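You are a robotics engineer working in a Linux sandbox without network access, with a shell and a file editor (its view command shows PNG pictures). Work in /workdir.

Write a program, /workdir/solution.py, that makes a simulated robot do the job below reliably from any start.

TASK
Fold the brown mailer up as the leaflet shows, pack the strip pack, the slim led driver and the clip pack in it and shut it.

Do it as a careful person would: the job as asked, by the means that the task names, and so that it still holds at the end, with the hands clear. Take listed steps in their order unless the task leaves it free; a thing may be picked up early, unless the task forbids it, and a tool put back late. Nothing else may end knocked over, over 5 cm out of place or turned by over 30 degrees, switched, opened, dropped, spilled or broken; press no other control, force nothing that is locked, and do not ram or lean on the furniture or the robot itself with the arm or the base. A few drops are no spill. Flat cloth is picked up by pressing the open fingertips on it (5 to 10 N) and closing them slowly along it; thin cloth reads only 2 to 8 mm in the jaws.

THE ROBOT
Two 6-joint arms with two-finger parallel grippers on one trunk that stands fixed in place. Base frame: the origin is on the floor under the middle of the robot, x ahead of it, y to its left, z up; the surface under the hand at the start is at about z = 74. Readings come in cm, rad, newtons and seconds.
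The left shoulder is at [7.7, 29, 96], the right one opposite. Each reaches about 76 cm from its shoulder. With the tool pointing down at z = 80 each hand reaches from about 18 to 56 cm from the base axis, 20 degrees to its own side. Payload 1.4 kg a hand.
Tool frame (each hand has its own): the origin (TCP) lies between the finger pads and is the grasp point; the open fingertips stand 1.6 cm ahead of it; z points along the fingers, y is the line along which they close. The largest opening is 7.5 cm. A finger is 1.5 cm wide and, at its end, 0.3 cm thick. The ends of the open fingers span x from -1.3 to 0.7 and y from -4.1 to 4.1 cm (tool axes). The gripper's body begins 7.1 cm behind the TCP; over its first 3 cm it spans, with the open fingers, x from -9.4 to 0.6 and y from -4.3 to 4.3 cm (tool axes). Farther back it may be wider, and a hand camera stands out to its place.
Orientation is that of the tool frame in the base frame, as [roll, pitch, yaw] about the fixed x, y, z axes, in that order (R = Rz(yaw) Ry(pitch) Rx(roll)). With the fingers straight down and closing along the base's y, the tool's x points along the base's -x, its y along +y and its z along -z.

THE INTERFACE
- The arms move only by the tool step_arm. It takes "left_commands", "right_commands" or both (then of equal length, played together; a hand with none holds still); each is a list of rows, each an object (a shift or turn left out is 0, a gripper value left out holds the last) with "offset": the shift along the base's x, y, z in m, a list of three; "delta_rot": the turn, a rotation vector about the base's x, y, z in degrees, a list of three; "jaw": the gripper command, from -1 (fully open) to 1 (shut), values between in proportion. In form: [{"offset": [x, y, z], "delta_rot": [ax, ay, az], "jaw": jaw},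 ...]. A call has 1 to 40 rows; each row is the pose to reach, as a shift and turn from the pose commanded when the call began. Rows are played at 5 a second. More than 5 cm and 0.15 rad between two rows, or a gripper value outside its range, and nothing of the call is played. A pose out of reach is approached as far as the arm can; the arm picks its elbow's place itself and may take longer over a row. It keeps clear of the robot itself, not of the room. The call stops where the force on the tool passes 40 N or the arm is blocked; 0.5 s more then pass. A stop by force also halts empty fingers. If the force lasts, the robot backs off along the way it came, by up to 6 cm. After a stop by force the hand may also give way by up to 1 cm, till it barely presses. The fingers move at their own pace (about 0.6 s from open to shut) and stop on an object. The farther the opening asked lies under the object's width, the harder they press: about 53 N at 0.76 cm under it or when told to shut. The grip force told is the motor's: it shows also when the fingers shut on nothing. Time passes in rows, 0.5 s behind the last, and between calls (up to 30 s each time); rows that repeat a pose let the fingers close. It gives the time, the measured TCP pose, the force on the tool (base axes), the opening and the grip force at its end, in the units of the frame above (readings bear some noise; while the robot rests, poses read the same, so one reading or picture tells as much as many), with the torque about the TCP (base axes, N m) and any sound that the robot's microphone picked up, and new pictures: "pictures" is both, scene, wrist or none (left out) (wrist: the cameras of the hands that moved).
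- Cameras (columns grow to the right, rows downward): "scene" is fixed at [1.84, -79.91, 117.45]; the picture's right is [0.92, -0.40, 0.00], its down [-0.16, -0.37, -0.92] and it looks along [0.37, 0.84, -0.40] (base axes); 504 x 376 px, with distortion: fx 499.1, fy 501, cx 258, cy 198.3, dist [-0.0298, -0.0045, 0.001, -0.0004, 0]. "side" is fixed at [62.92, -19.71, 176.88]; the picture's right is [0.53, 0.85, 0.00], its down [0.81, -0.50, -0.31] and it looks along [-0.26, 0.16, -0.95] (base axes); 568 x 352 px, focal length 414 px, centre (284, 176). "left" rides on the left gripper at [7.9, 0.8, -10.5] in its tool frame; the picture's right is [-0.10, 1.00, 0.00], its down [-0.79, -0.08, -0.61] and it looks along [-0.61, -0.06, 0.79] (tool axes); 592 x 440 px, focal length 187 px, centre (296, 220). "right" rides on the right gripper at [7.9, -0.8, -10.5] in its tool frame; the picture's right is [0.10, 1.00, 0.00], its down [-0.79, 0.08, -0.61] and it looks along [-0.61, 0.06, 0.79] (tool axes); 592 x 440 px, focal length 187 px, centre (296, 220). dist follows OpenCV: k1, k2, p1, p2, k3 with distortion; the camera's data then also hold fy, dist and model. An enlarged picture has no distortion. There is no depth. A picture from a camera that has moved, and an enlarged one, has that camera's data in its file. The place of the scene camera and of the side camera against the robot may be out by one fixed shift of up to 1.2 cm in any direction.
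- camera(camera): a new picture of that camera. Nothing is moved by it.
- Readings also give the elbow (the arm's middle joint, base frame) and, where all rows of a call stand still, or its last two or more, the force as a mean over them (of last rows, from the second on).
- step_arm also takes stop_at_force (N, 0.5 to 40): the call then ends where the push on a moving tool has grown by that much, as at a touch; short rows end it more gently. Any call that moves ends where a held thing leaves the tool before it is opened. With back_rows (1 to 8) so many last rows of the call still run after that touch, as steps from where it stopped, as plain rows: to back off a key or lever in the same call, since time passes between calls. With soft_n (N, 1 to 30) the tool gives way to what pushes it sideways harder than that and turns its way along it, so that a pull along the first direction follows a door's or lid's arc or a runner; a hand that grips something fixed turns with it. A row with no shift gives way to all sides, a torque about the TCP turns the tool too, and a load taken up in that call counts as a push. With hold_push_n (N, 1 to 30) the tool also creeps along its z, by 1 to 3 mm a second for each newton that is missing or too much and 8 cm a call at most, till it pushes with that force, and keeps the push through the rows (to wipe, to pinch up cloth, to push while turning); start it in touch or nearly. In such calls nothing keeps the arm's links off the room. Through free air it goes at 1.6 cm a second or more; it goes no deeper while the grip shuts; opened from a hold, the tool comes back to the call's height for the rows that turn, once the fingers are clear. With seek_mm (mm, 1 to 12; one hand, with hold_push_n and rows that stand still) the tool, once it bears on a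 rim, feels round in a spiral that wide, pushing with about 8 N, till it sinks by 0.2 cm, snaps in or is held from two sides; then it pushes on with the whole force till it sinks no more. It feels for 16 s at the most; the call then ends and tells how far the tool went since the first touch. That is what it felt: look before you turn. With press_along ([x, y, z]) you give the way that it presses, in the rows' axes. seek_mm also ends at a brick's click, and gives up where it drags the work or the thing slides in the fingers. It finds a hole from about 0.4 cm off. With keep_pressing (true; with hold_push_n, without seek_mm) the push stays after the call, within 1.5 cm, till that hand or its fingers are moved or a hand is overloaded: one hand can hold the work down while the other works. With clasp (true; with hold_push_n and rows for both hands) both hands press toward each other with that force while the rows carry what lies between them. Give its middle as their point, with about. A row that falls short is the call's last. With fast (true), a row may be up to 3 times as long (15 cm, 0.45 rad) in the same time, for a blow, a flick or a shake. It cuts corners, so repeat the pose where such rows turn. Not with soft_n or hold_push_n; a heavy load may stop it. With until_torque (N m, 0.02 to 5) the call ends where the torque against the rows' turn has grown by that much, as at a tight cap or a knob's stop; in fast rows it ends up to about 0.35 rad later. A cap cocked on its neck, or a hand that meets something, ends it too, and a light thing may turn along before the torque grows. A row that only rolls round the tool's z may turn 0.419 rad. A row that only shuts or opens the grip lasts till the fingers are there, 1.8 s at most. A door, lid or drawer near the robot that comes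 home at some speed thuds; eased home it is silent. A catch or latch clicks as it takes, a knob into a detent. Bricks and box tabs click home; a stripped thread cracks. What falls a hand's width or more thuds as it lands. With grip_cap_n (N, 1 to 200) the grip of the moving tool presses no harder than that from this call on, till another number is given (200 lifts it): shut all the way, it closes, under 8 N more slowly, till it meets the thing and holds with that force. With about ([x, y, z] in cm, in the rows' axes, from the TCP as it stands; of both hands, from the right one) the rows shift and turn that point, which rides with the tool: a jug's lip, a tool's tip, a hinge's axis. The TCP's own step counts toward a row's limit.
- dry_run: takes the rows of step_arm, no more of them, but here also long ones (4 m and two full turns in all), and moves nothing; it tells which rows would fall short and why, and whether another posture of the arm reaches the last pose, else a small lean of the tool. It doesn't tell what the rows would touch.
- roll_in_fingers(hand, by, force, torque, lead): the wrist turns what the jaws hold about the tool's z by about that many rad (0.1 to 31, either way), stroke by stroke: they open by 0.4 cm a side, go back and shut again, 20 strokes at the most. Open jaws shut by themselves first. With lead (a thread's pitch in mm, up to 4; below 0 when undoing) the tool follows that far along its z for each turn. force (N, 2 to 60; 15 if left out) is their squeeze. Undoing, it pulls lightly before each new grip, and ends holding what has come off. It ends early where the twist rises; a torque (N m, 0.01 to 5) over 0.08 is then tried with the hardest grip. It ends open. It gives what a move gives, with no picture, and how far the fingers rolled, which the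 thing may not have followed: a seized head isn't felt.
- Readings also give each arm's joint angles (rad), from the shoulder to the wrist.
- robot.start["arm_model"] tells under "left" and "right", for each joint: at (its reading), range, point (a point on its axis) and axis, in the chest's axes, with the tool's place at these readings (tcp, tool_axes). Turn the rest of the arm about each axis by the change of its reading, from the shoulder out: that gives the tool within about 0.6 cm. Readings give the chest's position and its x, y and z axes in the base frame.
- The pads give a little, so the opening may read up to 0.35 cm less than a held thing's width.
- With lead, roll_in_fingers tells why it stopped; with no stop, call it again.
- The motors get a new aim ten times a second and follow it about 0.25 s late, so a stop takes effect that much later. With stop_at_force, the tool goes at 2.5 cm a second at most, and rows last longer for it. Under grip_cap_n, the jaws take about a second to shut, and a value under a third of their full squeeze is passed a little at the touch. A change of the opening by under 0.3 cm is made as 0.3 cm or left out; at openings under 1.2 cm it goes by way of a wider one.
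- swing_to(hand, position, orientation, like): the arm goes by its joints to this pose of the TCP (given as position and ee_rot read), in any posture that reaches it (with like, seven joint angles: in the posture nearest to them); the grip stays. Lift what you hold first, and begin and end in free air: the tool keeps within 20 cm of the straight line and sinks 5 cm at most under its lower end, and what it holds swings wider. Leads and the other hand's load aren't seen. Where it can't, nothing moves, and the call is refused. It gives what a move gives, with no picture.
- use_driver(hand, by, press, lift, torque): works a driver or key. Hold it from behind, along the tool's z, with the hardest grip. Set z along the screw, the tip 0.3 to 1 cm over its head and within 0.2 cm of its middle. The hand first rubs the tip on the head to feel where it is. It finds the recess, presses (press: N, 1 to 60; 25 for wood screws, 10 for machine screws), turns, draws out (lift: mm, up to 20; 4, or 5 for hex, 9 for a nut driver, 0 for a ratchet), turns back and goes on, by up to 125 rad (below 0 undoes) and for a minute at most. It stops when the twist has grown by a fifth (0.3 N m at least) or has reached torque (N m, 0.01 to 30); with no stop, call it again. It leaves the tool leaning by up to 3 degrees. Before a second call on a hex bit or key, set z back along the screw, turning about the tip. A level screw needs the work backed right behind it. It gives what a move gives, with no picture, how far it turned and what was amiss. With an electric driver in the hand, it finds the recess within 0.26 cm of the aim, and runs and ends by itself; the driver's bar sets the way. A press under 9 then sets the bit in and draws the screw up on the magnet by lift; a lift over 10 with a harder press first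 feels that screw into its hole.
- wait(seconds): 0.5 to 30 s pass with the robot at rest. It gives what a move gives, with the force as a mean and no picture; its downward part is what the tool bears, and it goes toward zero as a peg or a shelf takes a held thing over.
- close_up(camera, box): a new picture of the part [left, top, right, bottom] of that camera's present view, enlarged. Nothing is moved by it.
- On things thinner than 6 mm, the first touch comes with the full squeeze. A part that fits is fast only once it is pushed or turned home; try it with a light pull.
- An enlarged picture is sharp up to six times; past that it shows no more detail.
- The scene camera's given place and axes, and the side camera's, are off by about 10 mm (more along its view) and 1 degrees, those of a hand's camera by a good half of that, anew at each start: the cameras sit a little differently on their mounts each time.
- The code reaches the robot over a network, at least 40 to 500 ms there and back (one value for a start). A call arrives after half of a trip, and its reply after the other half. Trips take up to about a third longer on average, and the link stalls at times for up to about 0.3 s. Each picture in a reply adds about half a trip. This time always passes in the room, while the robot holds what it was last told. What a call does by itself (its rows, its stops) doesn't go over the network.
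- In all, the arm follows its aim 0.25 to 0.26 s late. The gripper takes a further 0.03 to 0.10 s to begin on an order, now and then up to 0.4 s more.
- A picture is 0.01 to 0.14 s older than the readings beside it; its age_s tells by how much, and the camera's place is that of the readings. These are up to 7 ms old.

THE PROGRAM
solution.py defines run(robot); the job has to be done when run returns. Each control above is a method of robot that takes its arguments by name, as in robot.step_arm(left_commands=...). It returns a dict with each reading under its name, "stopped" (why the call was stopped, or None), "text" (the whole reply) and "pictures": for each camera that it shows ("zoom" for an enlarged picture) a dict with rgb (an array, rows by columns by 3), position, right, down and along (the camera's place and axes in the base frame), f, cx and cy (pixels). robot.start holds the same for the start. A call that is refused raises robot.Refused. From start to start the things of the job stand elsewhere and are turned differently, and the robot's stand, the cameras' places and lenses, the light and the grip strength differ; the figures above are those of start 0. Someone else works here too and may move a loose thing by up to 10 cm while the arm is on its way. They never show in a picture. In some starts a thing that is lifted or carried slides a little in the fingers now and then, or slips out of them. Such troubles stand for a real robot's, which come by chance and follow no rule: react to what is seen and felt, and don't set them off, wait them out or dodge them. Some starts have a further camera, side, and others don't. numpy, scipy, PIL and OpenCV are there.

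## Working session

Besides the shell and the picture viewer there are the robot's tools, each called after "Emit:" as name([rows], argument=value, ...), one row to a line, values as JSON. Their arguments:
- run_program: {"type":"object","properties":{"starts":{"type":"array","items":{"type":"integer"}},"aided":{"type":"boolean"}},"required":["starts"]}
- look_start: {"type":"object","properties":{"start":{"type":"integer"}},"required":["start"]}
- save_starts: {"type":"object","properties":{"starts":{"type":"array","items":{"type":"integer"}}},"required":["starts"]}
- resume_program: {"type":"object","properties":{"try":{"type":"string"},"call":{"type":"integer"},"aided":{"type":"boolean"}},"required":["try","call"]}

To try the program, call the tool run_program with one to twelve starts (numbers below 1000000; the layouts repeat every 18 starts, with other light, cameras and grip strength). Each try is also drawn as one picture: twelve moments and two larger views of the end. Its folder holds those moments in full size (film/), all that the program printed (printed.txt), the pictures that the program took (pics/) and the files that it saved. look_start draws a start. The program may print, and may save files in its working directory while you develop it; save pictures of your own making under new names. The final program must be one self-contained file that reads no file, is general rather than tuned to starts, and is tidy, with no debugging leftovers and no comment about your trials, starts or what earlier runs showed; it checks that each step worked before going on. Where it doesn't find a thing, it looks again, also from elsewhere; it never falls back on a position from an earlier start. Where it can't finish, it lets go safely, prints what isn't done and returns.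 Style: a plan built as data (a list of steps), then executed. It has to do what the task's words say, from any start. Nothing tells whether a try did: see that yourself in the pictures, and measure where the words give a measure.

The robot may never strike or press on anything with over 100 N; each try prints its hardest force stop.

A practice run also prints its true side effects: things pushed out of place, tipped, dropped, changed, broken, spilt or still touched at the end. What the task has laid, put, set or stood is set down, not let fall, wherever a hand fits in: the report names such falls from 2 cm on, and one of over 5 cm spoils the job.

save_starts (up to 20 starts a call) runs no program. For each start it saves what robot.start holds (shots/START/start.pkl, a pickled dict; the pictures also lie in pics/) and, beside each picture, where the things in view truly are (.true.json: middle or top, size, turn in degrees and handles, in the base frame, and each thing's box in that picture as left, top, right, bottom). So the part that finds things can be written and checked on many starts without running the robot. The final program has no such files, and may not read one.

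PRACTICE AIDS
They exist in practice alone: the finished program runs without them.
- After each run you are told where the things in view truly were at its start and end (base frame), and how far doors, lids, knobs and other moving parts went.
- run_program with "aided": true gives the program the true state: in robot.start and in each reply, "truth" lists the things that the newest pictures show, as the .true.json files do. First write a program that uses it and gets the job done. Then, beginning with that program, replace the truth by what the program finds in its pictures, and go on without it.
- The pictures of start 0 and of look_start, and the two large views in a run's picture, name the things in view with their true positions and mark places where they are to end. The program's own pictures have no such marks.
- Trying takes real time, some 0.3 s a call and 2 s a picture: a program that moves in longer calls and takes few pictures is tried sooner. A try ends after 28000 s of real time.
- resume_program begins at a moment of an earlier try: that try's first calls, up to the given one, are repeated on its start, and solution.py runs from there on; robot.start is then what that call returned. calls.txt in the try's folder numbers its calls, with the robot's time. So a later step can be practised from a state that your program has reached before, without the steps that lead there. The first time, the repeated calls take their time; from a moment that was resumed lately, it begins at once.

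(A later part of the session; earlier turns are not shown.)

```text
truly, parts that move: brown mailer left outer wall turns from 90 (shut) to 0 (open) degrees: -0 at the start, -0 to 90.4 on the way, 89.6 at the end; brown mailer left front ear turns from 90 (shut) to 0 (open) degrees: -0 at the start, -0 to 172 on the way, 89.5 at the end; brown mailer left wall top turns from 90 (shut) to 0 (open) degrees: 0 at the start, 0 to 98.7 on the way, 89.8 at the end; brown mailer left inner wall turns from 90 (shut) to 0 (open) degrees: 0 at the start, 0 to 104.4 on the way, 89.5 at the end; brown mailer left back ear turns from 90 (shut) to 0 (open) degrees: 0 at the start, -78.7 to 172 on the way, 89.5 at the end; brown mailer front wall turns from 90 (shut) to 0 (open) degrees: 0 at the start, 0 to 89.5 on the way, 89.2 at the end; brown mailer right back ear turns from 90 (shut) to 0 (open) degrees: 0 at the start, -79.2 to 171.9 on the way, 89.5 at the end; brown mailer right wall top turns from 90 (shut) to 0 (open) degrees: 0 at the start, 0 to 99.6 on the way, 91.7 at the end

start 94: the program ran to its end; ended at 692 s after 391 calls; force stops 0; side effects: none; picture: runs/107_start94/film.png
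truly, at the start (base frame, cm): brown mailer middle [27.7, 2.2, 74.1], turned -91.0 degrees; strip pack middle [37.5, -27.1, 74.8], turned -171.0 degrees; brown mailer inside top [28.1, 2.1, 74.3], turned -91.0 degrees; slim led driver middle [44.5, 20.0, 74.9], turned 38.0 degrees; clip pack middle [22.7, 30.9, 74.8], turned 17.0 degrees; brown mailer right outer wall middle [27.4, -11.0, 74.1], turned to -0.0 degrees (shut 90.0, open 0.0); brown mailer right front ear middle [18.3, -9.7, 74.1], turned to -0.0 degrees (shut 90.0, open 0.0); brown mailer right wall top middle [27.3, -14.7, 74.1], turned to 0.0 degrees (shut 90.0, open 0.0); brown mailer front wall middle [18.5, 2.4, 74.1], turned to 0.0 degrees (shut 90.0, open 0.0); brown mailer right back ear middle [36.5, -10.2, 74.1], turned to 0.0 degrees (shut 90.0, open 0.0); brown mailer left wall top middle [28.2, 19.0, 74.1], turned to 0.0 degrees (shut 90.0, open 0.0); brown mailer left outer wall middle [28.1, 15.4, 74.1], turned to -0.0 degrees (shut 90.0, open 0.0); brown mailer back wall middle [37.0, 1.9, 74.1], turned to -0.0 degrees (shut 90.0, open 0.0); brown mailer left inner wall middle [28.2, 22.7, 74.1], turned to 0.0 degrees (shut 90.0, open 0.0); brown mailer right inner wall middle [27.2, -18.3, 74.1], turned to 0.0 degrees (shut 90.0, open 0.0); brown mailer left back ear middle [37.1, 14.1, 74.1], turned to 0.0 degrees (shut 90.0, open 0.0)
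truly, at the end (base frame, cm): brown mailer middle [41.1, -0.4, 74.1], turned -88.0 degrees; strip pack middle [38.3, -0.7, 75.1], turned -86.0 degrees; brown mailer inside top [41.5, -0.4, 74.3], turned -88.0 degrees; slim led driver middle [44.0, 2.0, 75.2], turned -85.0 degrees; clip pack middle [43.5, -4.9, 75.1], turned 2.0 degrees; brown mailer left wall top middle [40.8, 9.1, 80.8], turned to 91.5 degrees (shut 90.0, open 0.0); brown mailer right wall top middle [41.4, -9.9, 80.8], turned to 91.8 degrees (shut 90.0, open 0.0); brown mailer left front ear middle [37.5, 9.0, 77.4], turned to 89.5 degrees (shut 90.0, open 0.0); brown mailer right front ear middle [38.1, -10.0, 77.4], turned to 89.5 degrees (shut 90.0, open 0.0); brown mailer left outer wall middle [40.8, 9.5, 77.5], turned to 89.6 degrees (shut 90.0, open 0.0); brown mailer right outer wall middle [41.4, -10.2, 77.5], turned to 89.6 degrees (shut 90.0, open 0.0); brown mailer left lid wing middle [40.9, 7.9, 78.2], turned to 99.0 degrees (shut 90.0, open 0.0); brown mailer left inner wall middle [40.8, 8.7, 77.5], turned to 87.9 degrees (shut 90.0, open 0.0); brown mailer right lid wing middle [41.4, -8.5, 78.2], turned to 103.0 degrees (shut 90.0, open 0.0); brown mailer right inner wall middle [41.3, -9.5, 77.5], turned to 87.6 degrees (shut 90.0, open 0.0); brown mailer left back ear middle [44.0, 9.2, 77.3], turned to 89.5 degrees (shut 90.0, open 0.0)
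truly, parts that move: brown mailer right outer wall turns from 90 (shut) to 0 (open) degrees: -0 at the start, -0.1 to 90.4 on the way, 89.6 at the end; brown mailer right front ear turns from 90 (shut) to 0 (open) degrees: -0 at the start, -0 to 172 on the way, 89.5 at the end; brown mailer right wall top turns from 90 (shut) to 0 (open) degrees: 0 at the start, 0 to 99.4 on the way, 91.8 at the end; brown mailer front wall turns from 90 (shut) to 0 (open) degrees: 0 at the start, 0 to 89.8 on the way, 89.2 at the end; brown mailer right back ear turns from 90 (shut) to 0 (open) degrees: 0 at the start, -78.9 to 172 on the way, 89.5 at the end; brown mailer left wall top turns from 90 (shut) to 0 (open) degrees: 0 at the start, 0 to 98.8 on the way, 91.5 at the end; brown mailer left outer wall turns from 90 (shut) to 0 (open) degrees: -0 at the start, -0 to 90.4 on the way, 89.6 at the end; brown mailer back wall turns from 90 (shut) to 0 (open) degrees: -0 at the start, -0 to 161.7 on the way, 91.1 at the end

start 95: the program ran to its end; ended at 637 s after 392 calls; force stops 0; side effects: none; picture: runs/107_start95/film.png
truly, at the start (base frame, cm): brown mailer middle [41.8, -4.1, 74.1], turned -106.0 degrees; strip pack middle [42.8, -33.8, 74.8], turned 23.0 degrees; brown mailer inside top [42.2, -4.2, 74.3], turned -106.0 degrees; slim led driver middle [33.2, 26.7, 74.9], turned -162.0 degrees; clip pack middle [62.6, 29.7, 74.8], turned -39.0 degrees; brown mailer right outer wall middle [38.1, -16.7, 74.1], turned to -0.0 degrees (shut 90.0, open 0.0); brown mailer right wall top middle [37.0, -20.3, 74.1], turned to 0.0 degrees (shut 90.0, open 0.0); brown mailer left front ear middle [36.5, 10.1, 74.1], turned to -0.0 degrees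 (shut 90.0, open 0.0); brown mailer right front ear middle [29.6, -13.1, 74.1], turned to -0.0 degrees (shut 90.0, open 0.0); brown mailer right inner wall middle [36.0, -23.7, 74.1], turned to 0.0 degrees (shut 90.0, open 0.0); brown mailer left wall top middle [46.6, 12.1, 74.1], turned to 0.0 degrees (shut 90.0, open 0.0); brown mailer left inner wall middle [47.6, 15.6, 74.1], turned to 0.0 degrees (shut 90.0, open 0.0); brown mailer right back ear middle [47.1, -18.3, 74.1], turned to 0.0 degrees (shut 90.0, open 0.0); brown mailer left outer wall middle [45.6, 8.6, 74.1], turned to -0.0 degrees (shut 90.0, open 0.0); brown mailer front wall middle [33.0, -1.5, 74.1], turned to 0.0 degrees (shut 90.0, open 0.0); brown mailer back wall middle [50.7, -6.7, 74.1], turned to -0.0 degrees (shut 90.0, open 0.0)
truly, at the end (base frame, cm): brown mailer middle [41.2, -0.4, 74.1], turned -90.0 degrees; strip pack middle [37.9, -0.6, 75.1], turned 92.0 degrees; brown mailer inside top [41.6, -0.4, 74.3], turned -90.0 degrees; slim led driver middle [44.5, 1.9, 75.2], turned 93.0 degrees; clip pack middle [43.8, -4.9, 75.1], turned 0.0 degrees; brown mailer left wall top middle [41.2, 9.2, 80.8], turned to 92.2 degrees (shut 90.0, open 0.0); brown mailer right wall top middle [41.2, -9.9, 80.8], turned to 91.6 degrees (shut 90.0, open 0.0); brown mailer left front ear middle [37.9, 9.2, 77.4], turned to 89.5 degrees (shut 90.0, open 0.0); brown mailer right front ear middle [37.9, -9.9, 77.4], turned to 89.5 degrees (shut 90.0, open 0.0); brown mailer left outer wall middle [41.2, 9.5, 77.5], turned to 89.6 degrees (shut 90.0, open 0.0); brown mailer right outer wall middle [41.2, -10.2, 77.5], turned to 89.6 degrees (shut 90.0, open 0.0); brown mailer left lid wing middle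 [41.3, 8.0, 78.2], turned to 98.8 degrees (shut 90.0, open 0.0); brown mailer left inner wall middle [41.2, 8.8, 77.5], turned to 87.2 degrees (shut 90.0, open 0.0); brown mailer right lid wing middle [41.3, -8.5, 78.2], turned to 102.9 degrees (shut 90.0, open 0.0); brown mailer right inner wall middle [41.2, -9.5, 77.5], turned to 87.8 degrees (shut 90.0, open 0.0); brown mailer left back ear middle [44.4, 9.2, 77.3], turned to 89.5 degrees (shut 90.0, open 0.0)
truly, parts that move: brown mailer right outer wall turns from 90 (shut) to 0 (open) degrees: -0 at the start, -0 to 90.4 on the way, 89.6 at the end; brown mailer right wall top turns from 90 (shut) to 0 (open) degrees: 0 at the start, 0 to 99.6 on the way, 91.6 at the end; brown mailer left front ear turns from 90 (shut) to 0 (open) degrees: -0 at the start, -0 to 172 on the way, 89.5 at the end; brown mailer right front ear turns from 90 (shut) to 0 (open) degrees: -0 at the start, -0 to 172 on the way, 89.5 at the end; brown mailer right inner wall turns from 90 (shut) to 0 (open) degrees: 0 at the start, 0 to 108.4 on the way, 87.8 at the end; brown mailer left wall top turns from 90 (shut) to 0 (open) degrees: 0 at the start, 0 to 99.6 on the way, 92.2 at the end; brown mailer left inner wall turns from 90 (shut) to 0 (open) degrees: 0 at the start, 0 to 109 on the way, 87.2 at the end; brown mailer right back ear turns from 90 (shut) to 0 (open) degrees: 0 at the start, -79 to 172 on the way, 89.5 at the end

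start 96: the program ran to its end; ended at 845 s after 432 calls; force stops 0; side effects: none; picture: runs/107_start96/film.png
truly, at the start (base frame, cm): brown mailer middle [30.6, -8.9, 74.1], turned -106.0 degrees; strip pack middle [37.5, -42.5, 74.8], turned -47.0 degrees; brown mailer inside top [31.0, -9.0, 74.3], turned -106.0 degrees; slim led driver middle [20.6, 14.5, 74.9], turned -75.0 degrees; clip pack middle [43.7, 28.5, 74.8], turned -21.0 degrees; brown mailer left front ear middle [25.3, 5.3, 74.1], turned to -0.0 degrees (shut 90.0, open 0.0); brown mailer left outer wall middle [34.4, 3.7, 74.1], turned to -0.0 degrees (shut 90.0, open 0.0); brown mailer left wall top middle [35.4, 7.3, 74.1], turned to 0.0 degrees (shut 90.0, open 0.0); brown mailer left inner wall middle [36.5, 10.8, 74.1], turned to 0.0 degrees (shut 90.0, open 0.0); brown mailer front wall middle [21.8, -6.3, 74.1], turned to 0.0 degrees (shut 90.0, open 0.0); brown mailer right outer wall middle [26.9, -21.6, 74.1], turned to -0.0 degrees (shut 90.0, open 0.0); brown mailer back wall middle [39.5, -11.5, 74.1], turned to -0.0 degrees (shut 90.0, open 0.0); brown mailer left back ear middle [42.8, 0.1, 74.1], turned to 0.0 degrees (shut 90.0, open 0.0); brown mailer right back ear middle [35.9, -23.1, 74.1], turned to 0.0 degrees (shut 90.0, open 0.0); brown mailer right wall top middle [25.8, -25.1, 74.1], turned to 0.0 degrees (shut 90.0, open 0.0); brown mailer right front ear middle [18.5, -17.9, 74.1], turned to -0.0 degrees (shut 90.0, open 0.0)
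truly, at the end (base frame, cm): brown mailer middle [41.1, -0.2, 74.1], turned -91.0 degrees; strip pack middle [38.1, -0.4, 75.1], turned 90.0 degrees; brown mailer inside top [41.5, -0.2, 74.3], turned -91.0 degrees; slim led driver middle [44.3, 2.1, 75.2], turned -87.0 degrees; clip pack middle [43.1, -4.7, 75.1], turned 0.0 degrees; brown mailer left wall top middle [41.2, 9.3, 80.8], turned to 92.0 degrees (shut 90.0, open 0.0); brown mailer right wall top middle [41.0, -9.8, 80.8], turned to 92.1 degrees (shut 90.0, open 0.0); brown mailer left front ear middle [37.9, 9.3, 77.4], turned to 89.5 degrees (shut 90.0, open 0.0); brown mailer right front ear middle [37.7, -9.7, 77.4], turned to 89.5 degrees (shut 90.0, open 0.0); brown mailer left outer wall middle [41.2, 9.6, 77.5], turned to 89.6 degrees (shut 90.0, open 0.0); brown mailer right outer wall middle [41.0, -10.1, 77.5], turned to 89.6 degrees (shut 90.0, open 0.0); brown mailer left lid wing middle [41.3, 8.0, 78.2], turned to 100.2 degrees (shut 90.0, open 0.0); brown mailer left inner wall middle [41.2, 8.9, 77.5], turned to 87.4 degrees (shut 90.0, open 0.0); brown mailer right lid wing middle [41.1, -8.4, 78.2], turned to 103.0 degrees (shut 90.0, open 0.0); brown mailer right inner wall middle [41.0, -9.4, 77.5], turned to 87.3 degrees (shut 90.0, open 0.0); brown mailer left back ear middle [44.4, 9.2, 77.3], turned to 89.5 degrees (shut 90.0, open 0.0)
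truly, parts that move: brown mailer left front ear turns from 90 (shut) to 0 (open) degrees: -0 at the start, -0 to 172 on the way, 89.5 at the end; brown mailer left outer wall turns from 90 (shut) to 0 (open) degrees: -0 at the start, -0 to 90.4 on the way, 89.6 at the end; brown mailer left wall top turns from 90 (shut) to 0 (open) degrees: 0 at the start, 0 to 99.7 on the way, 92 at the end; brown mailer left inner wall turns from 90 (shut) to 0 (open) degrees: 0 at the start, 0 to 102.3 on the way, 87.4 at the end; brown mailer front wall turns from 90 (shut) to 0 (open) degrees: 0 at the start, 0 to 92.4 on the way, 89.2 at the end; brown mailer right outer wall turns from 90 (shut) to 0 (open) degrees: -0 at the start, -0.1 to 90.4 on the way, 89.6 at the end; brown mailer back wall turns from 90 (shut) to 0 (open) degrees: -0 at the start, -0 to 162.1 on the way, 91.1 at the end; brown mailer left back ear turns from 90 (shut) to 0 (open) degrees: 0 at the start, -78.6 to 171.8 on the way, 89.5 at the end

start 731204: the program ran to its end; ended at 691 s after 356 calls; force stops 0; side effects: none; picture: runs/107_start731204/film.png
truly, at the start (base frame, cm): brown mailer middle [31.9, 0.2, 74.1], turned -69.0 degrees; strip pack middle [40.8, -29.8, 74.8], turned -168.0 degrees; brown mailer inside top [32.3, 0.4, 74.3], turned -69.0 degrees; slim led driver middle [35.8, 44.3, 74.9], turned -68.0 degrees; clip pack middle [57.8, 38.5, 74.8], turned 67.0 degrees; blue plug middle [26.3, 70.8, 74.7], turned -90.0 degrees; brown mailer front wall middle [23.3, -3.2, 74.1], turned to 0.0 degrees (shut 90.0, open 0.0); brown mailer right front ear middle [27.9, -14.4, 74.1], turned to -0.0 degrees (shut 90.0, open 0.0); brown mailer right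 outer wall middle [36.8, -12.1, 74.1], turned to -0.0 degrees (shut 90.0, open 0.0); blue test lead middle [40.7, 70.7, 74.3]; brown mailer right wall top middle [38.1, -15.5, 74.1], turned to 0.0 degrees (shut 90.0, open 0.0); brown mailer right inner wall middle [39.4, -18.9, 74.1], turned to 0.0 degrees (shut 90.0, open 0.0); brown mailer back wall middle [40.6, 3.6, 74.1], turned to -0.0 degrees (shut 90.0, open 0.0); brown mailer left front ear middle [19.0, 8.2, 74.1], turned to -0.0 degrees (shut 90.0, open 0.0); brown mailer right back ear middle [44.9, -7.7, 74.1], turned to 0.0 degrees (shut 90.0, open 0.0); brown mailer left outer wall middle [27.1, 12.5, 74.1], turned to -0.0 degrees (shut 90.0, open 0.0)
truly, at the end (base frame, cm): brown mailer middle [40.8, -0.3, 74.1], turned -88.0 degrees; strip pack middle [37.6, -0.6, 75.1], turned -85.0 degrees; brown mailer inside top [41.2, -0.2, 74.3], turned -88.0 degrees; slim led driver middle [43.7, 2.2, 75.2], turned -86.0 degrees; clip pack middle [43.0, -4.6, 75.1], turned 3.0 degrees; brown mailer left wall top middle [40.4, 9.3, 80.8], turned to 91.7 degrees (shut 90.0, open 0.0); brown mailer right wall top middle [41.2, -9.8, 80.8], turned to 91.9 degrees (shut 90.0, open 0.0); brown mailer left front ear middle [37.1, 9.1, 77.4], turned to 89.5 degrees (shut 90.0, open 0.0); brown mailer right front ear middle [37.9, -9.9, 77.4], turned to 89.5 degrees (shut 90.0, open 0.0); brown mailer left outer wall middle [40.4, 9.6, 77.5], turned to 89.6 degrees (shut 90.0, open 0.0); brown mailer right outer wall middle [41.2, -10.1, 77.5], turned to 89.6 degrees (shut 90.0, open 0.0); brown mailer left lid wing middle [40.5, 8.0, 78.2], turned to 100.0 degrees (shut 90.0, open 0.0); brown mailer left inner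 wall middle [40.4, 8.9, 77.5], turned to 87.6 degrees (shut 90.0, open 0.0); brown mailer right lid wing middle [41.2, -8.4, 78.2], turned to 102.9 degrees (shut 90.0, open 0.0); brown mailer right inner wall middle [41.1, -9.4, 77.5], turned to 87.5 degrees (shut 90.0, open 0.0); brown mailer left back ear middle [43.6, 9.4, 77.3], turned to 89.5 degrees (shut 90.0, open 0.0)
truly, parts that move: brown mailer front wall turns from 90 (shut) to 0 (open) degrees: 0 at the start, 0 to 90 on the way, 89.2 at the end; brown mailer right front ear turns from 90 (shut) to 0 (open) degrees: -0 at the start, -0 to 172 on the way, 89.5 at the end; brown mailer right outer wall turns from 90 (shut) to 0 (open) degrees: -0 at the start, -0 to 90.4 on the way, 89.6 at the end; brown mailer right wall top turns from 90 (shut) to 0 (open) degrees: 0 at the start, 0 to 98.2 on the way, 91.9 at the end; brown mailer right inner wall turns from 90 (shut) to 0 (open) degrees: 0 at the start, 0 to 100.3 on the way, 87.5 at the end; brown mailer back wall turns from 90 (shut) to 0 (open) degrees: -0 at the start, -0 to 161.6 on the way, 91.1 at the end; brown mailer left front ear turns from 90 (shut) to 0 (open) degrees: -0 at the start, -0 to 172 on the way, 89.5 at the end; brown mailer right back ear turns from 90 (shut) to 0 (open) degrees: 0 at the start, -78.4 to 171.8 on the way, 89.5 at the end

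start 58813: the program ran to its end; ended at 675 s after 374 calls; force stops 0; side effects: none; picture: runs/107_start58813/film.png
truly, at the start (base frame, cm): brown mailer middle [30.9, 9.4, 74.1], turned -126.0 degrees; strip pack middle [27.1, -32.0, 74.8], turned 3.0 degrees; brown mailer inside top [31.2, 9.2, 74.3], turned -126.0 degrees; slim led driver middle [29.3, 38.0, 74.9], turned 173.0 degrees; clip pack middle [48.8, 40.5, 74.8], turned 0.0 degrees; brown mailer right outer wall middle [23.1, -1.3, 74.1], turned to -0.0 degrees (shut 90.0, open 0.0); brown mailer right back ear middle [31.2, -5.7, 74.1], turned to 0.0 degrees (shut 90.0, open 0.0); brown mailer right wall top middle [21.0, -4.3, 74.1], turned to 0.0 degrees (shut 90.0, open 0.0); brown mailer right inner wall middle [18.9, -7.2, 74.1], turned to 0.0 degrees (shut 90.0, open 0.0); brown mailer back wall middle [38.4, 4.0, 74.1], turned to -0.0 degrees (shut 90.0, open 0.0); brown mailer right front ear middle [16.4, 4.9, 74.1], turned to -0.0 degrees (shut 90.0, open 0.0); brown mailer right lid wing middle [39.2, -10.4, 74.1], turned to 0.0 degrees (shut 90.0, open 0.0); brown mailer left front ear middle [30.6, 24.6, 74.1], turned to -0.0 degrees (shut 90.0, open 0.0); brown mailer left inner wall middle [42.9, 26.1, 74.1], turned to 0.0 degrees (shut 90.0, open 0.0); brown mailer front wall middle [23.4, 14.8, 74.1], turned to 0.0 degrees (shut 90.0, open 0.0); brown mailer left wall top middle [40.8, 23.1, 74.1], turned to 0.0 degrees (shut 90.0, open 0.0)
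truly, at the end (base frame, cm): brown mailer middle [41.2, -0.1, 74.1], turned -87.0 degrees; strip pack middle [38.2, -0.3, 75.1], turned 94.0 degrees; slim led driver middle [44.4, 2.4, 75.2], turned 94.0 degrees; clip pack middle [43.9, -4.4, 75.1], turned 4.0 degrees; brown mailer left wall top middle [40.7, 9.4, 80.8], turned to 91.7 degrees (shut 90.0, open 0.0); brown mailer right wall top middle [41.7, -9.6, 80.8], turned to 91.8 degrees (shut 90.0, open 0.0); brown mailer left front ear middle [37.4, 9.2, 77.4], turned to 89.5 degrees (shut 90.0, open 0.0); brown mailer right front ear middle [38.4, -9.8, 77.4], turned to 89.5 degrees (shut 90.0, open 0.0); brown mailer left outer wall middle [40.6, 9.7, 77.5], turned to 89.6 degrees (shut 90.0, open 0.0); brown mailer right outer wall middle [41.7, -10.0, 77.5], turned to 89.6 degrees (shut 90.0, open 0.0); brown mailer left lid wing middle [40.8, 8.1, 78.2], turned to 100.1 degrees (shut 90.0, open 0.0); brown mailer left inner wall middle [40.7, 9.0, 77.5], turned to 87.7 degrees (shut 90.0, open 0.0); brown mailer right lid wing middle [41.7, -8.2, 78.2], turned to 102.8 degrees (shut 90.0, open 0.0); brown mailer right inner wall middle [41.7, -9.2, 77.5], turned to 87.5 degrees (shut 90.0, open 0.0); brown mailer left back ear middle [43.8, 9.6, 77.3], turned to 89.5 degrees (shut 90.0, open 0.0); brown mailer right back ear middle [44.9, -9.4, 77.3], turned to 89.5 degrees (shut 90.0, open 0.0)
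truly, parts that move: brown mailer right outer wall turns from 90 (shut) to 0 (open) degrees: -0 at the start, -0.1 to 90.4 on the way, 89.6 at the end; brown mailer right back ear turns from 90 (shut) to 0 (open) degrees: 0 at the start, -78.9 to 172 on the way, 89.5 at the end; brown mailer right wall top turns from 90 (shut) to 0 (open) degrees: 0 at the start, 0 to 99.2 on the way, 91.8 at the end; brown mailer right inner wall turns from 90 (shut) to 0 (open) degrees: 0 at the start, 0 to 103.5 on the way, 87.5 at the end; brown mailer back wall turns from 90 (shut) to 0 (open) degrees: -0 at the start, -0 to 161.6 on the way, 91.1 at the end; brown mailer right front ear turns from 90 (shut) to 0 (open) degrees: -0 at the start, -0 to 172 on the way, 89.5 at the end; brown mailer right lid wing turns from 90 (shut) to 0 (open) degrees: 0 at the start, 0 to 172 on the way, 102.8 at the end; brown mailer left front ear turns from 90 (shut) to 0 (open) degrees: -0 at the start, -0 to 172 on the way, 89.5 at the end

start 402977: the program ran to its end; ended at 730 s after 457 calls; force stops 0; side effects: none; picture: runs/107_start402977/film.png
truly, at the start (base frame, cm): brown mailer middle [44.4, -2.1, 74.1], turned -95.0 degrees; strip pack middle [66.2, -40.0, 74.8], turned -24.0 degrees; brown mailer inside top [44.8, -2.2, 74.3], turned -95.0 degrees; slim led driver middle [58.8, 32.2, 74.9], turned 102.0 degrees; clip pack middle [37.5, 28.7, 74.8], turned 4.0 degrees; brown mailer right front ear middle [34.2, -13.4, 74.1], turned to -0.0 degrees (shut 90.0, open 0.0); blue plug middle [36.3, 60.8, 74.7], turned -90.0 degrees; brown mailer front wall middle [35.2, -1.3, 74.1], turned to 0.0 degrees (shut 90.0, open 0.0); brown mailer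 right outer wall middle [43.2, -15.3, 74.1], turned to -0.0 degrees (shut 90.0, open 0.0); brown mailer right wall top middle [42.9, -18.9, 74.1], turned to 0.0 degrees (shut 90.0, open 0.0); brown mailer right inner wall middle [42.6, -22.6, 74.1], turned to 0.0 degrees (shut 90.0, open 0.0); brown mailer left front ear middle [36.3, 10.7, 74.1], turned to -0.0 degrees (shut 90.0, open 0.0); brown mailer right back ear middle [52.4, -15.0, 74.1], turned to 0.0 degrees (shut 90.0, open 0.0); blue test lead middle [50.7, 60.7, 74.3]; brown mailer back wall middle [53.6, -2.9, 74.1], turned to -0.0 degrees (shut 90.0, open 0.0); brown mailer left outer wall middle [45.5, 11.0, 74.1], turned to -0.0 degrees (shut 90.0, open 0.0)
truly, at the end (base frame, cm): brown mailer middle [40.6, 1.6, 74.1], turned -87.0 degrees; strip pack middle [37.6, 1.5, 75.1], turned 93.0 degrees; brown mailer inside top [41.0, 1.6, 74.3], turned -87.0 degrees; slim led driver middle [43.6, 4.0, 75.2], turned -85.0 degrees; clip pack middle [43.6, -2.9, 75.1], turned 4.0 degrees; brown mailer left wall top middle [40.1, 11.1, 80.8], turned to 92.6 degrees (shut 90.0, open 0.0); brown mailer right wall top middle [41.2, -7.9, 80.8], turned to 92.4 degrees (shut 90.0, open 0.0); brown mailer left front ear middle [36.8, 10.9, 77.4], turned to 89.5 degrees (shut 90.0, open 0.0); brown mailer right front ear middle [37.9, -8.1, 77.4], turned to 89.5 degrees (shut 90.0, open 0.0); brown mailer left outer wall middle [40.0, 11.4, 77.5], turned to 89.6 degrees (shut 90.0, open 0.0); brown mailer right outer wall middle [41.2, -8.2, 77.5], turned to 89.6 degrees (shut 90.0, open 0.0); brown mailer left lid wing middle [40.2, 9.9, 78.2], turned to 99.1 degrees (shut 90.0, open 0.0); brown mailer left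 inner wall middle [40.1, 10.7, 77.5], turned to 86.8 degrees (shut 90.0, open 0.0); brown mailer right lid wing middle [41.2, -6.5, 78.2], turned to 102.9 degrees (shut 90.0, open 0.0); brown mailer right inner wall middle [41.2, -7.5, 77.5], turned to 87.0 degrees (shut 90.0, open 0.0); brown mailer left back ear middle [43.3, 11.3, 77.3], turned to 89.5 degrees (shut 90.0, open 0.0)
truly, parts that move: brown mailer right front ear turns from 90 (shut) to 0 (open) degrees: -0 at the start, -0 to 172 on the way, 89.5 at the end; brown mailer front wall turns from 90 (shut) to 0 (open) degrees: 0 at the start, 0 to 89.5 on the way, 89.2 at the end; brown mailer right outer wall turns from 90 (shut) to 0 (open) degrees: -0 at the start, -0.1 to 90.4 on the way, 89.6 at the end; brown mailer right wall top turns from 90 (shut) to 0 (open) degrees: 0 at the start, 0 to 99.6 on the way, 92.4 at the end; brown mailer right inner wall turns from 90 (shut) to 0 (open) degrees: 0 at the start, 0 to 99.6 on the way, 87 at the end; brown mailer left front ear turns from 90 (shut) to 0 (open) degrees: -0 at the start, -0 to 172 on the way, 89.5 at the end; brown mailer right back ear turns from 90 (shut) to 0 (open) degrees: 0 at the start, -79 to 172 on the way, 89.5 at the end; brown mailer back wall turns from 90 (shut) to 0 (open) degrees: -0 at the start, -0.1 to 161.8 on the way, 91.1 at the end

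start 915550: the program ran to its end; ended at 789 s after 386 calls; force stops 0; side effects: none; picture: runs/107_start915550/film.png
truly, at the start (base frame, cm): brown mailer middle [38.4, 3.6, 74.1], turned -115.0 degrees; strip pack middle [64.5, -26.9, 74.8], turned -106.0 degrees; brown mailer inside top [38.8, 3.5, 74.3], turned -115.0 degrees; slim led driver middle [44.9, 39.6, 74.9], turned 162.0 degrees; clip pack middle [62.3, 25.3, 74.8], turned 57.0 degrees; brown mailer right front ear middle [25.0, -3.5, 74.1], turned to -0.0 degrees (shut 90.0, open 0.0); brown mailer right outer wall middle [32.8, -8.4, 74.1], turned to -0.0 degrees (shut 90.0, open 0.0); brown mailer right wall top middle [31.3, -11.7, 74.1], turned to 0.0 degrees (shut 90.0, open 0.0); brown mailer right inner wall middle [29.8, -15.0, 74.1], turned to 0.0 degrees (shut 90.0, open 0.0); brown mailer left front ear middle [35.2, 18.5, 74.1], turned to -0.0 degrees (shut 90.0, open 0.0); brown mailer front wall middle [30.0, 7.5, 74.1], turned to 0.0 degrees (shut 90.0, open 0.0); brown mailer right back ear middle [41.6, -11.2, 74.1], turned to 0.0 degrees (shut 90.0, open 0.0); brown mailer left outer wall middle [43.9, 15.6, 74.1], turned to -0.0 degrees (shut 90.0, open 0.0); brown mailer left wall top middle [45.5, 18.9, 74.1], turned to 0.0 degrees (shut 90.0, open 0.0); brown mailer left inner wall middle [47.0, 22.2, 74.1], turned to 0.0 degrees (shut 90.0, open 0.0); brown mailer back wall middle [46.8, -0.3, 74.1], turned to -0.0 degrees (shut 90.0, open 0.0)
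truly, at the end (base frame, cm): brown mailer middle [42.4, -0.6, 74.1], turned -88.0 degrees; strip pack middle [39.6, -1.1, 75.1], turned 93.0 degrees; clip pack middle [44.7, -5.1, 75.1], turned -178.0 degrees; brown mailer left wall top middle [42.1, 8.9, 80.8], turned to 91.4 degrees (shut 90.0, open 0.0); brown mailer right wall top middle [42.7, -10.2, 80.8], turned to 91.9 degrees (shut 90.0, open 0.0); brown mailer left front ear middle [38.8, 8.8, 77.4], turned to 89.5 degrees (shut 90.0, open 0.0); brown mailer right front ear middle [39.4, -10.3, 77.4], turned to 89.5 degrees (shut 90.0, open 0.0); brown mailer left outer wall middle [42.1, 9.2, 77.5], turned to 89.6 degrees (shut 90.0, open 0.0); brown mailer right outer wall middle [42.8, -10.5, 77.5], turned to 89.6 degrees (shut 90.0, open 0.0); brown mailer left lid wing middle [42.2, 7.6, 78.2], turned to 100.2 degrees (shut 90.0, open 0.0); brown mailer left inner wall middle [42.1, 8.5, 77.5], turned to 88.0 degrees (shut 90.0, open 0.0); brown mailer right lid wing middle [42.8, -8.8, 78.2], turned to 103.1 degrees (shut 90.0, open 0.0); brown mailer right inner wall middle [42.7, -9.8, 77.5], turned to 87.5 degrees (shut 90.0, open 0.0); brown mailer left back ear middle [45.3, 9.0, 77.3], turned to 89.5 degrees (shut 90.0, open 0.0); brown mailer right back ear middle [45.9, -10.0, 77.3], turned to 89.5 degrees (shut 90.0, open 0.0); brown mailer lid middle [42.4, -0.6, 80.6], turned to 91.2 degrees (shut 90.0, open 0.0)
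truly, parts that move: brown mailer right front ear turns from 90 (shut) to 0 (open) degrees: -0 at the start, -0 to 172 on the way, 89.5 at the end; brown mailer right outer wall turns from 90 (shut) to 0 (open) degrees: -0 at the start, -0.1 to 90.4 on the way, 89.6 at the end; brown mailer right wall top turns from 90 (shut) to 0 (open) degrees: 0 at the start, 0 to 99.1 on the way, 91.9 at the end; brown mailer right inner wall turns from 90 (shut) to 0 (open) degrees: 0 at the start, 0 to 104.4 on the way, 87.5 at the end; brown mailer left front ear turns from 90 (shut) to 0 (open) degrees: -0 at the start, -0 to 172 on the way, 89.5 at the end; brown mailer front wall turns from 90 (shut) to 0 (open) degrees: 0 at the start, 0 to 89.7 on the way, 89.2 at the end; brown mailer right back ear turns from 90 (shut) to 0 (open) degrees: 0 at the start, -79 to 172 on the way, 89.5 at the end; brown mailer left outer wall turns from 90 (shut) to 0 (open) degrees: -0 at the start, -0 to 90.4 on the way, 89.6 at the end

start 266341: the program ran to its end; ended at 666 s after 370 calls; force stops 0; side effects: none; picture: runs/107_start266341/film.png
truly, at the start (base frame, cm): brown mailer middle [31.2, 5.3, 74.1], turned -84.0 degrees; strip pack middle [30.7, -30.0, 74.8], turned -147.0 degrees; brown mailer inside top [31.6, 5.4, 74.3], turned -84.0 degrees; slim led driver middle [39.2, 48.0, 74.9], turned 138.0 degrees; clip pack middle [46.9, 36.3, 74.8], turned 102.0 degrees; brown mailer left inner wall middle [29.1, 25.7, 74.1], turned to 0.0 degrees (shut 90.0, open 0.0); brown mailer left wall top middle [29.5, 22.1, 74.1], turned to 0.0 degrees (shut 90.0, open 0.0); brown mailer right front ear middle [23.4, -7.7, 74.1], turned to -0.0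 degrees (shut 90.0, open 0.0); brown mailer left outer wall middle [29.9, 18.5, 74.1], turned to -0.0 degrees (shut 90.0, open 0.0); brown mailer right outer wall middle [32.6, -7.8, 74.1], turned to -0.0 degrees (shut 90.0, open 0.0); brown mailer front wall middle [22.1, 4.4, 74.1], turned to 0.0 degrees (shut 90.0, open 0.0); brown mailer right wall top middle [33.0, -11.5, 74.1], turned to 0.0 degrees (shut 90.0, open 0.0); brown mailer left back ear middle [39.1, 18.3, 74.1], turned to 0.0 degrees (shut 90.0, open 0.0); brown mailer left front ear middle [20.9, 16.5, 74.1], turned to -0.0 degrees (shut 90.0, open 0.0); brown mailer right inner wall middle [33.4, -15.1, 74.1], turned to 0.0 degrees (shut 90.0, open 0.0); brown mailer right back ear middle [41.6, -5.8, 74.1], turned to 0.0 degrees (shut 90.0, open 0.0)
truly, at the end (base frame, cm): brown mailer middle [40.1, -0.8, 74.1], turned -87.0 degrees; strip pack middle [37.1, -1.4, 75.1], turned -87.0 degrees; brown mailer inside top [40.5, -0.8, 74.3], turned -87.0 degrees; slim led driver middle [42.8, 1.7, 75.2], turned 95.0 degrees; clip pack middle [42.4, -5.2, 75.1], turned 4.0 degrees; brown mailer right wall top middle [40.6, -10.3, 80.8], turned to 92.1 degrees (shut 90.0, open 0.0); brown mailer left wall top middle [39.5, 8.7, 80.8], turned to 91.5 degrees (shut 90.0, open 0.0); brown mailer right front ear middle [37.3, -10.5, 77.4], turned to 89.5 degrees (shut 90.0, open 0.0); brown mailer left front ear middle [36.2, 8.5, 77.4], turned to 89.5 degrees (shut 90.0, open 0.0); brown mailer right outer wall middle [40.6, -10.6, 77.5], turned to 89.6 degrees (shut 90.0, open 0.0); brown mailer left outer wall middle [39.5, 9.1, 77.5], turned to 89.6 degrees (shut 90.0, open 0.0); brown mailer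 right lid wing middle [40.6, -8.9, 78.2], turned to 102.9 degrees (shut 90.0, open 0.0); brown mailer left lid wing middle [39.7, 7.5, 78.2], turned to 100.0 degrees (shut 90.0, open 0.0); brown mailer right inner wall middle [40.6, -9.9, 77.5], turned to 87.3 degrees (shut 90.0, open 0.0); brown mailer left inner wall middle [39.6, 8.3, 77.5], turned to 87.9 degrees (shut 90.0, open 0.0); brown mailer left back ear middle [42.7, 8.9, 77.3], turned to 89.5 degrees (shut 90.0, open 0.0)
truly, parts that move: brown mailer left inner wall turns from 90 (shut) to 0 (open) degrees: 0 at the start, 0 to 109.1 on the way, 87.9 at the end; brown mailer left wall top turns from 90 (shut) to 0 (open) degrees: 0 at the start, 0 to 99.6 on the way, 91.5 at the end; brown mailer right front ear turns from 90 (shut) to 0 (open) degrees: -0 at the start, -0 to 172 on the way, 89.5 at the end; brown mailer left outer wall turns from 90 (shut) to 0 (open) degrees: -0 at the start, -0.1 to 90.4 on the way, 89.6 at the end; brown mailer right outer wall turns from 90 (shut) to 0 (open) degrees: -0 at the start, -0 to 90.4 on the way, 89.6 at the end; brown mailer front wall turns from 90 (shut) to 0 (open) degrees: 0 at the start, 0 to 89.5 on the way, 89.2 at the end; brown mailer right wall top turns from 90 (shut) to 0 (open) degrees: 0 at the start, 0 to 99.3 on the way, 92.1 at the end; brown mailer left back ear turns from 90 (shut) to 0 (open) degrees: 0 at the start, -79.2 to 171.9 on the way, 89.5 at the end

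start 148078: the program ran to its end; ended at 233 s after 133 calls; force stops 0; side effects: none; picture: runs/107_start148078/film.png
truly, at the start (base frame, cm): brown mailer middle [35.2, 0.4, 74.1], turned -97.0 degrees; strip pack middle [47.4, -32.2, 74.8], turned 11.0 degrees; brown mailer inside top [35.6, 0.4, 74.3], turned -97.0 degrees; slim led driver middle [47.4, 36.3, 74.9], turned 14.0 degrees; clip pack middle [45.1, 49.2, 74.8], turned -107.0 degrees; brown mailer front wall middle [26.1, 1.5, 74.1], turned to 0.0 degrees (shut 90.0, open 0.0); brown mailer right front ear middle [24.8, -10.6, 74.1], turned to -0.0 degrees (shut 90.0, open 0.0); brown mailer right outer wall middle [33.7, -12.7, 74.1], turned to -0.0 degrees (shut 90.0, open 0.0); brown mailer left front ear middle [27.6, 13.5, 74.1], turned to -0.0 degrees (shut 90.0, open 0.0); brown mailer right wall top middle [33.3, -16.4, 74.1], turned to 0.0 degrees (shut 90.0, open 0.0); brown mailer back wall middle [44.5, -0.7, 74.1], turned to -0.0 degrees (shut 90.0, open 0.0); brown mailer left outer wall middle [36.8, 13.5, 74.1], turned to -0.0 degrees (shut 90.0, open 0.0); brown mailer right inner wall middle [32.9, -20.0, 74.1], turned to 0.0 degrees (shut 90.0, open 0.0); brown mailer right back ear middle [42.9, -12.7, 74.1], turned to 0.0 degrees (shut 90.0, open 0.0); brown mailer left wall top middle [37.2, 17.2, 74.1], turned to 0.0 degrees (shut 90.0, open 0.0); brown mailer left inner wall middle [37.6, 20.8, 74.1], turned to 0.0 degrees (shut 90.0, open 0.0)
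truly, at the end (base frame, cm): brown mailer middle [46.3, -1.3, 74.1], turned -100.0 degrees; strip pack middle [40.3, -36.5, 74.8], turned 0.0 degrees; brown mailer inside top [46.7, -1.4, 74.3], turned -100.0 degrees; slim led driver middle [47.4, 36.3, 74.9], turned 14.0 degrees; clip pack middle [45.1, 49.2, 74.8], turned -107.0 degrees; brown mailer right lid wing middle [54.3, -14.0, 85.9], turned to 0.0 degrees (shut 90.0, open 0.0); brown mailer right back ear middle [51.3, -14.5, 77.1], turned to -5.1 degrees (shut 90.0, open 0.0); brown mailer left front ear middle [39.7, 12.1, 75.5], turned to 0.6 degrees (shut 90.0, open 0.0); brown mailer right wall top middle [43.5, -18.0, 74.2], turned to -0.0 degrees (shut 90.0, open 0.0); brown mailer right inner wall middle [42.9, -21.5, 74.2], turned to -0.0 degrees (shut 90.0, open 0.0); brown mailer front wall middle [37.5, 0.2, 75.5], turned to 24.1 degrees (shut 90.0, open 0.0); brown mailer right outer wall middle [44.1, -14.3, 74.2], turned to 0.0 degrees (shut 90.0, open 0.0); brown mailer left outer wall middle [48.5, 11.7, 74.2], turned to 0.3 degrees (shut 90.0, open 0.0); brown mailer lid middle [56.1, -3.0, 85.9], turned to 0.0 degrees (shut 90.0, open 0.0); brown mailer left wall top middle [49.2, 15.3, 74.2], turned to -0.0 degrees (shut 90.0, open 0.0); brown mailer right front ear middle [35.6, -11.8, 75.5], turned to 0.2 degrees (shut 90.0, open 0.0)
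truly, parts that move: brown mailer front wall turns from 90 (shut) to 0 (open) degrees: 0 at the start, 0 to 47.8 on the way, 24.1 at the end; brown mailer right front ear turns from 90 (shut) to 0 (open) degrees: -0 at the start, -0 to 0.2 on the way, 0.2 at the end; brown mailer right outer wall turns from 90 (shut) to 0 (open) degrees: -0 at the start, -0 to 0.3 on the way, 0 at the end; brown mailer left front ear turns from 90 (shut) to 0 (open) degrees: -0 at the start, -0 to 0.6 on the way, 0.6 at the end; brown mailer right wall top turns from 90 (shut) to 0 (open) degrees: 0 at the start, 0 to 0 on the way, -0 at the end; brown mailer back wall turns from 90 (shut) to 0 (open) degrees: -0 at the start, -0 to 161.9 on the way, 65.2 at the end; brown mailer left outer wall turns from 90 (shut) to 0 (open) degrees: -0 at the start, -0 to 1.2 on the way, 0.3 at the end; brown mailer right inner wall turns from 90 (shut) to 0 (open) degrees: 0 at the start, 0 to 0 on the way, -0 at the end
Stopped, because row 1: joint 4 at its end (1 is at the shoulder); short by 2.5 cm and 0.017 rad. Not done: raise the front wall, centre the mailer, fold the right ears, change hands, fold the left ears, hold both walls, lift the right side, lock the right side, hold the right side, lift the left side, lock the left side, let go of the box, pack the strip pack, pack the slim led driver, pack the clip pack, make way for the wings, hold the lid, fold the tuck flap, fold the wings, shut the lid, withdraw
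```

```bash
cd /workdir; tail -32 runs/107_start148078/calls.txt | paste - - - -; ls runs/107_start148078/pics | sort -n | grep png | tail -12; sed -n 1,200p dev/harness.py | head -120
```

```text
102 169.4 s step_arm	103 169.7 s camera	104 170.1 s camera	105 171.9 s step_arm
106 173.2 s step_arm	107 174.6 s step_arm	108 176.8 s step_arm	109 177.0 s camera
110 177.4 s camera	111 184.4 s step_arm	112 189.4 s step_arm	113 191.0 s step_arm
114 192.3 s step_arm	115 193.5 s step_arm	116 195.4 s step_arm	117 199.2 s step_arm
118 203.4 s step_arm	119 203.7 s camera	120 204.0 s camera	121 206.0 s step_arm
122 209.2 s step_arm	123 212.1 s step_arm	124 218.3 s step_arm	125 219.4 s step_arm
126 221.0 s step_arm	127 222.3 s step_arm	128 224.1 s step_arm	129 225.0 s step_arm
130 226.0 s step_arm	131 227.6 s step_arm	132 231.5 s step_arm	133 233.1 s step_arm
087_left.png
088_right.png
103_left.png
104_right.png
117_left.png
118_right.png
126_left.png
127_right.png
133_left.png
134_right.png
145_left.png
146_right.png
# ---- development harness: logging, truth, resume, data set
import builtins, os, pickle, sys, time, traceback, zlib


def log(*a):
    with open('log.txt', 'a') as f: builtins.print(*a, file=f)


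def fmt(a, n=1): return '[' + ' '.join('%.*f' % (n, x) for x in np.ravel(a)) + ']'


def short(n): return n.replace('left ', 'L').replace('right ', 'R').replace('front ear', 'fe').replace('back ear', 'be')


def panel_name(n):
    return n[13:].replace('wall top', 'top').replace(' wall', '').replace('lid wing', 'wing').replace(' flap', '')


class H:
    n = 0; truth = {}; fresh = {}; gauge = np.eye(4); title = ''; shown = {}; looks = 0; views = []; box = None


def true_place():
    T = H.fresh
    m = H.truth.get('brown mailer')
    ref = {'front wall': (-5.9, 0), 'back wall': (5.9, 0), 'left outer wall': (0, 9.84), 'right outer wall': (0, -9.84)}
    A, Q = [], []
    if 'brown mailer' in T: A.append((0, 0)); Q.append(m['centre'][:2])
    for k, p in ref.items():
        if 'brown mailer ' + k in T: A.append(p); Q.append(T['brown mailer ' + k]['pivot'][:2])
    if m is None or not A or (len(A) < 2 and 'brown mailer' not in T): return H.box
    A = np.array(A) @ [1, 1j]; Q = np.array(Q) @ [1, 1j]
    z = np.sum((Q - Q.mean()) * np.conj(A - A.mean())) + (20 if 'brown mailer' in T else 0) * np.exp(1j * np.radians(m['yaw'] + 90))
    a = np.angle(z); c = Q.mean() - A.mean() * np.exp(1j * a)
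    if m['tilt'] > 3 and 'brown mailer back wall' in T:
        c = np.array(T['brown mailer back wall']['pivot'][:2]) @ [1, 1j] - 5.9 * np.exp(1j * a)
    H.box = flat(c.real, c.imag, np.degrees(a))
    return H.box


def true_angles():
    A = {panel_name(k): t['now'] for k, t in H.truth.items() if k.startswith('brown mailer ') and 'now' in t}
    if 'brown mailer' in H.truth: A['base'] = H.truth['brown mailer']['tilt']
    return A


def xyz(P): return [P[0, 3], P[1, 3], yaw_of(P)]


def note(reply):
    if 'truth' in reply:
        H.fresh = {t['name']: t for t in reply['truth']}
        H.truth.update(H.fresh)


def where():
    s = [f for f in traceback.extract_stack() if f.name not in (
        'where', 'h_travel', 'h_look', 'move', 'move_both', 'run', '<module>', 'h_run') and 'solution' in f.filename or 'main.py' in f.filename and f.name not in ('move', 'move_both')]
    if not s: return 'x'
    return '/'.join('%s:%d' % (f.name, f.lineno) for f in s[-2:]) if s[-1].name in ('grip', 'let_go', 'settle', 'release', 'bend', 'skim') else '%s:%d' % (s[-1].name, s[-1].lineno)


_call, _travel, _look, _view = Job.call, Job.travel, Job.look, Job.view


def h_call(job, control, **k):
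    H.n += 1
    reply = _call(job, control, **k)
    note(reply)
    if control == 'camera': H.picture = reply['pictures'][k['camera']]
    odd = [l for l in reply['text'].split('\n') if l.strip() and not l.startswith(('clock', 'left_', 'right_', 'chest', 'left joints', 'right joints', 'stops so far'))]
    if odd and control not in ('camera', 'close_up'): log('   !! #%d' % H.n, control, str(odd)[:330])
    return reply


def changes():
    out = []
    A = true_angles()
    for k, v in A.items():
        if abs(v - H.shown.get(k, 0)) >= float(OPT.get("fine", 1.5)): out.append('%s=%.0f' % (short(k), v)); H.shown[k] = v
    for k in THINGS:
        if k in H.truth:
            t = H.truth[k]; p = np.r_[t['centre'], t['yaw'], t['tilt']]
            if k not in H.shown or np.abs((p - H.shown[k]) / [1, 1, 1, 10, 10]).max() > .25: out.append('%s%s' % (k[:2], fmt(p))); H.shown[k] = p
    return ' '.join(out)


def h_travel(job, ways, widths=None, **k):
    try:
        return _travel(job, ways, widths, **k)
    finally:
        out = ['#%d %.0fs' % (H.n, job.reading['clock']), where()]
        for hand in ways:
            p = apply(job.at(hand), FINGER_END)
            F = job.place[:3, :3].T @ job.reading.get(hand + '_mean force', job.reading[hand + '_force']) * [1, SIDE[hand], 1]
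            out += [hand[0].upper() + fmt(p), 'lag' + fmt(p - apply(job.aim(hand), FINGER_END)), 'F' + fmt(F, 0), 'w%.2f' % job.width(hand) + ('g%.0f' % job.reading[hand + '_grasp_force'] if job.width(hand) > 1.4 and job.reading[hand + '_grasp_force'] > 1 else '')]
        if H.truth and true_place() is not None:
            e = xyz(inverse(job.place) @ H.gauge @ H.box)
            if np.abs(np.array(e) / [1, 1, 5]).max() > .25: out.append('box' + fmt(e))
            out.append(changes())
        log(*out)


def h_view(job, hand):
    view = _view(job, hand)
    p = dict(H.picture); p['rgb'] = cv2.imencode('.png', np.ascontiguousarray(p['rgb']))[1]
    H.views.append(dict(hand=hand, picture=p, pose=view.pose, hand_pose=job.true(hand), width=job.width(hand), read=job.read(hand),
                        truth=dict(H.truth), fresh=list(H.fresh), gauge=H.gauge, where=where(), n=H.n, title=H.title))
    with open('views.pkl', 'ab') as f: pickle.dump(H.views[-1], f)
    return view


def h_look(job, *a, **k):
    H.views = []; before = (job.place.copy(), dict(job.angles)); t0 = time.process_time(); spot = where()
    try:
        return _look(job, *a, **k)
    finally:
        doubts = (a[0] if a else k.get('doubts')) or {}
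        out = ['  LOOK', spot, '%.1fs' % (time.process_time() - t0)]
        if H.truth and true_place() is not None:
```

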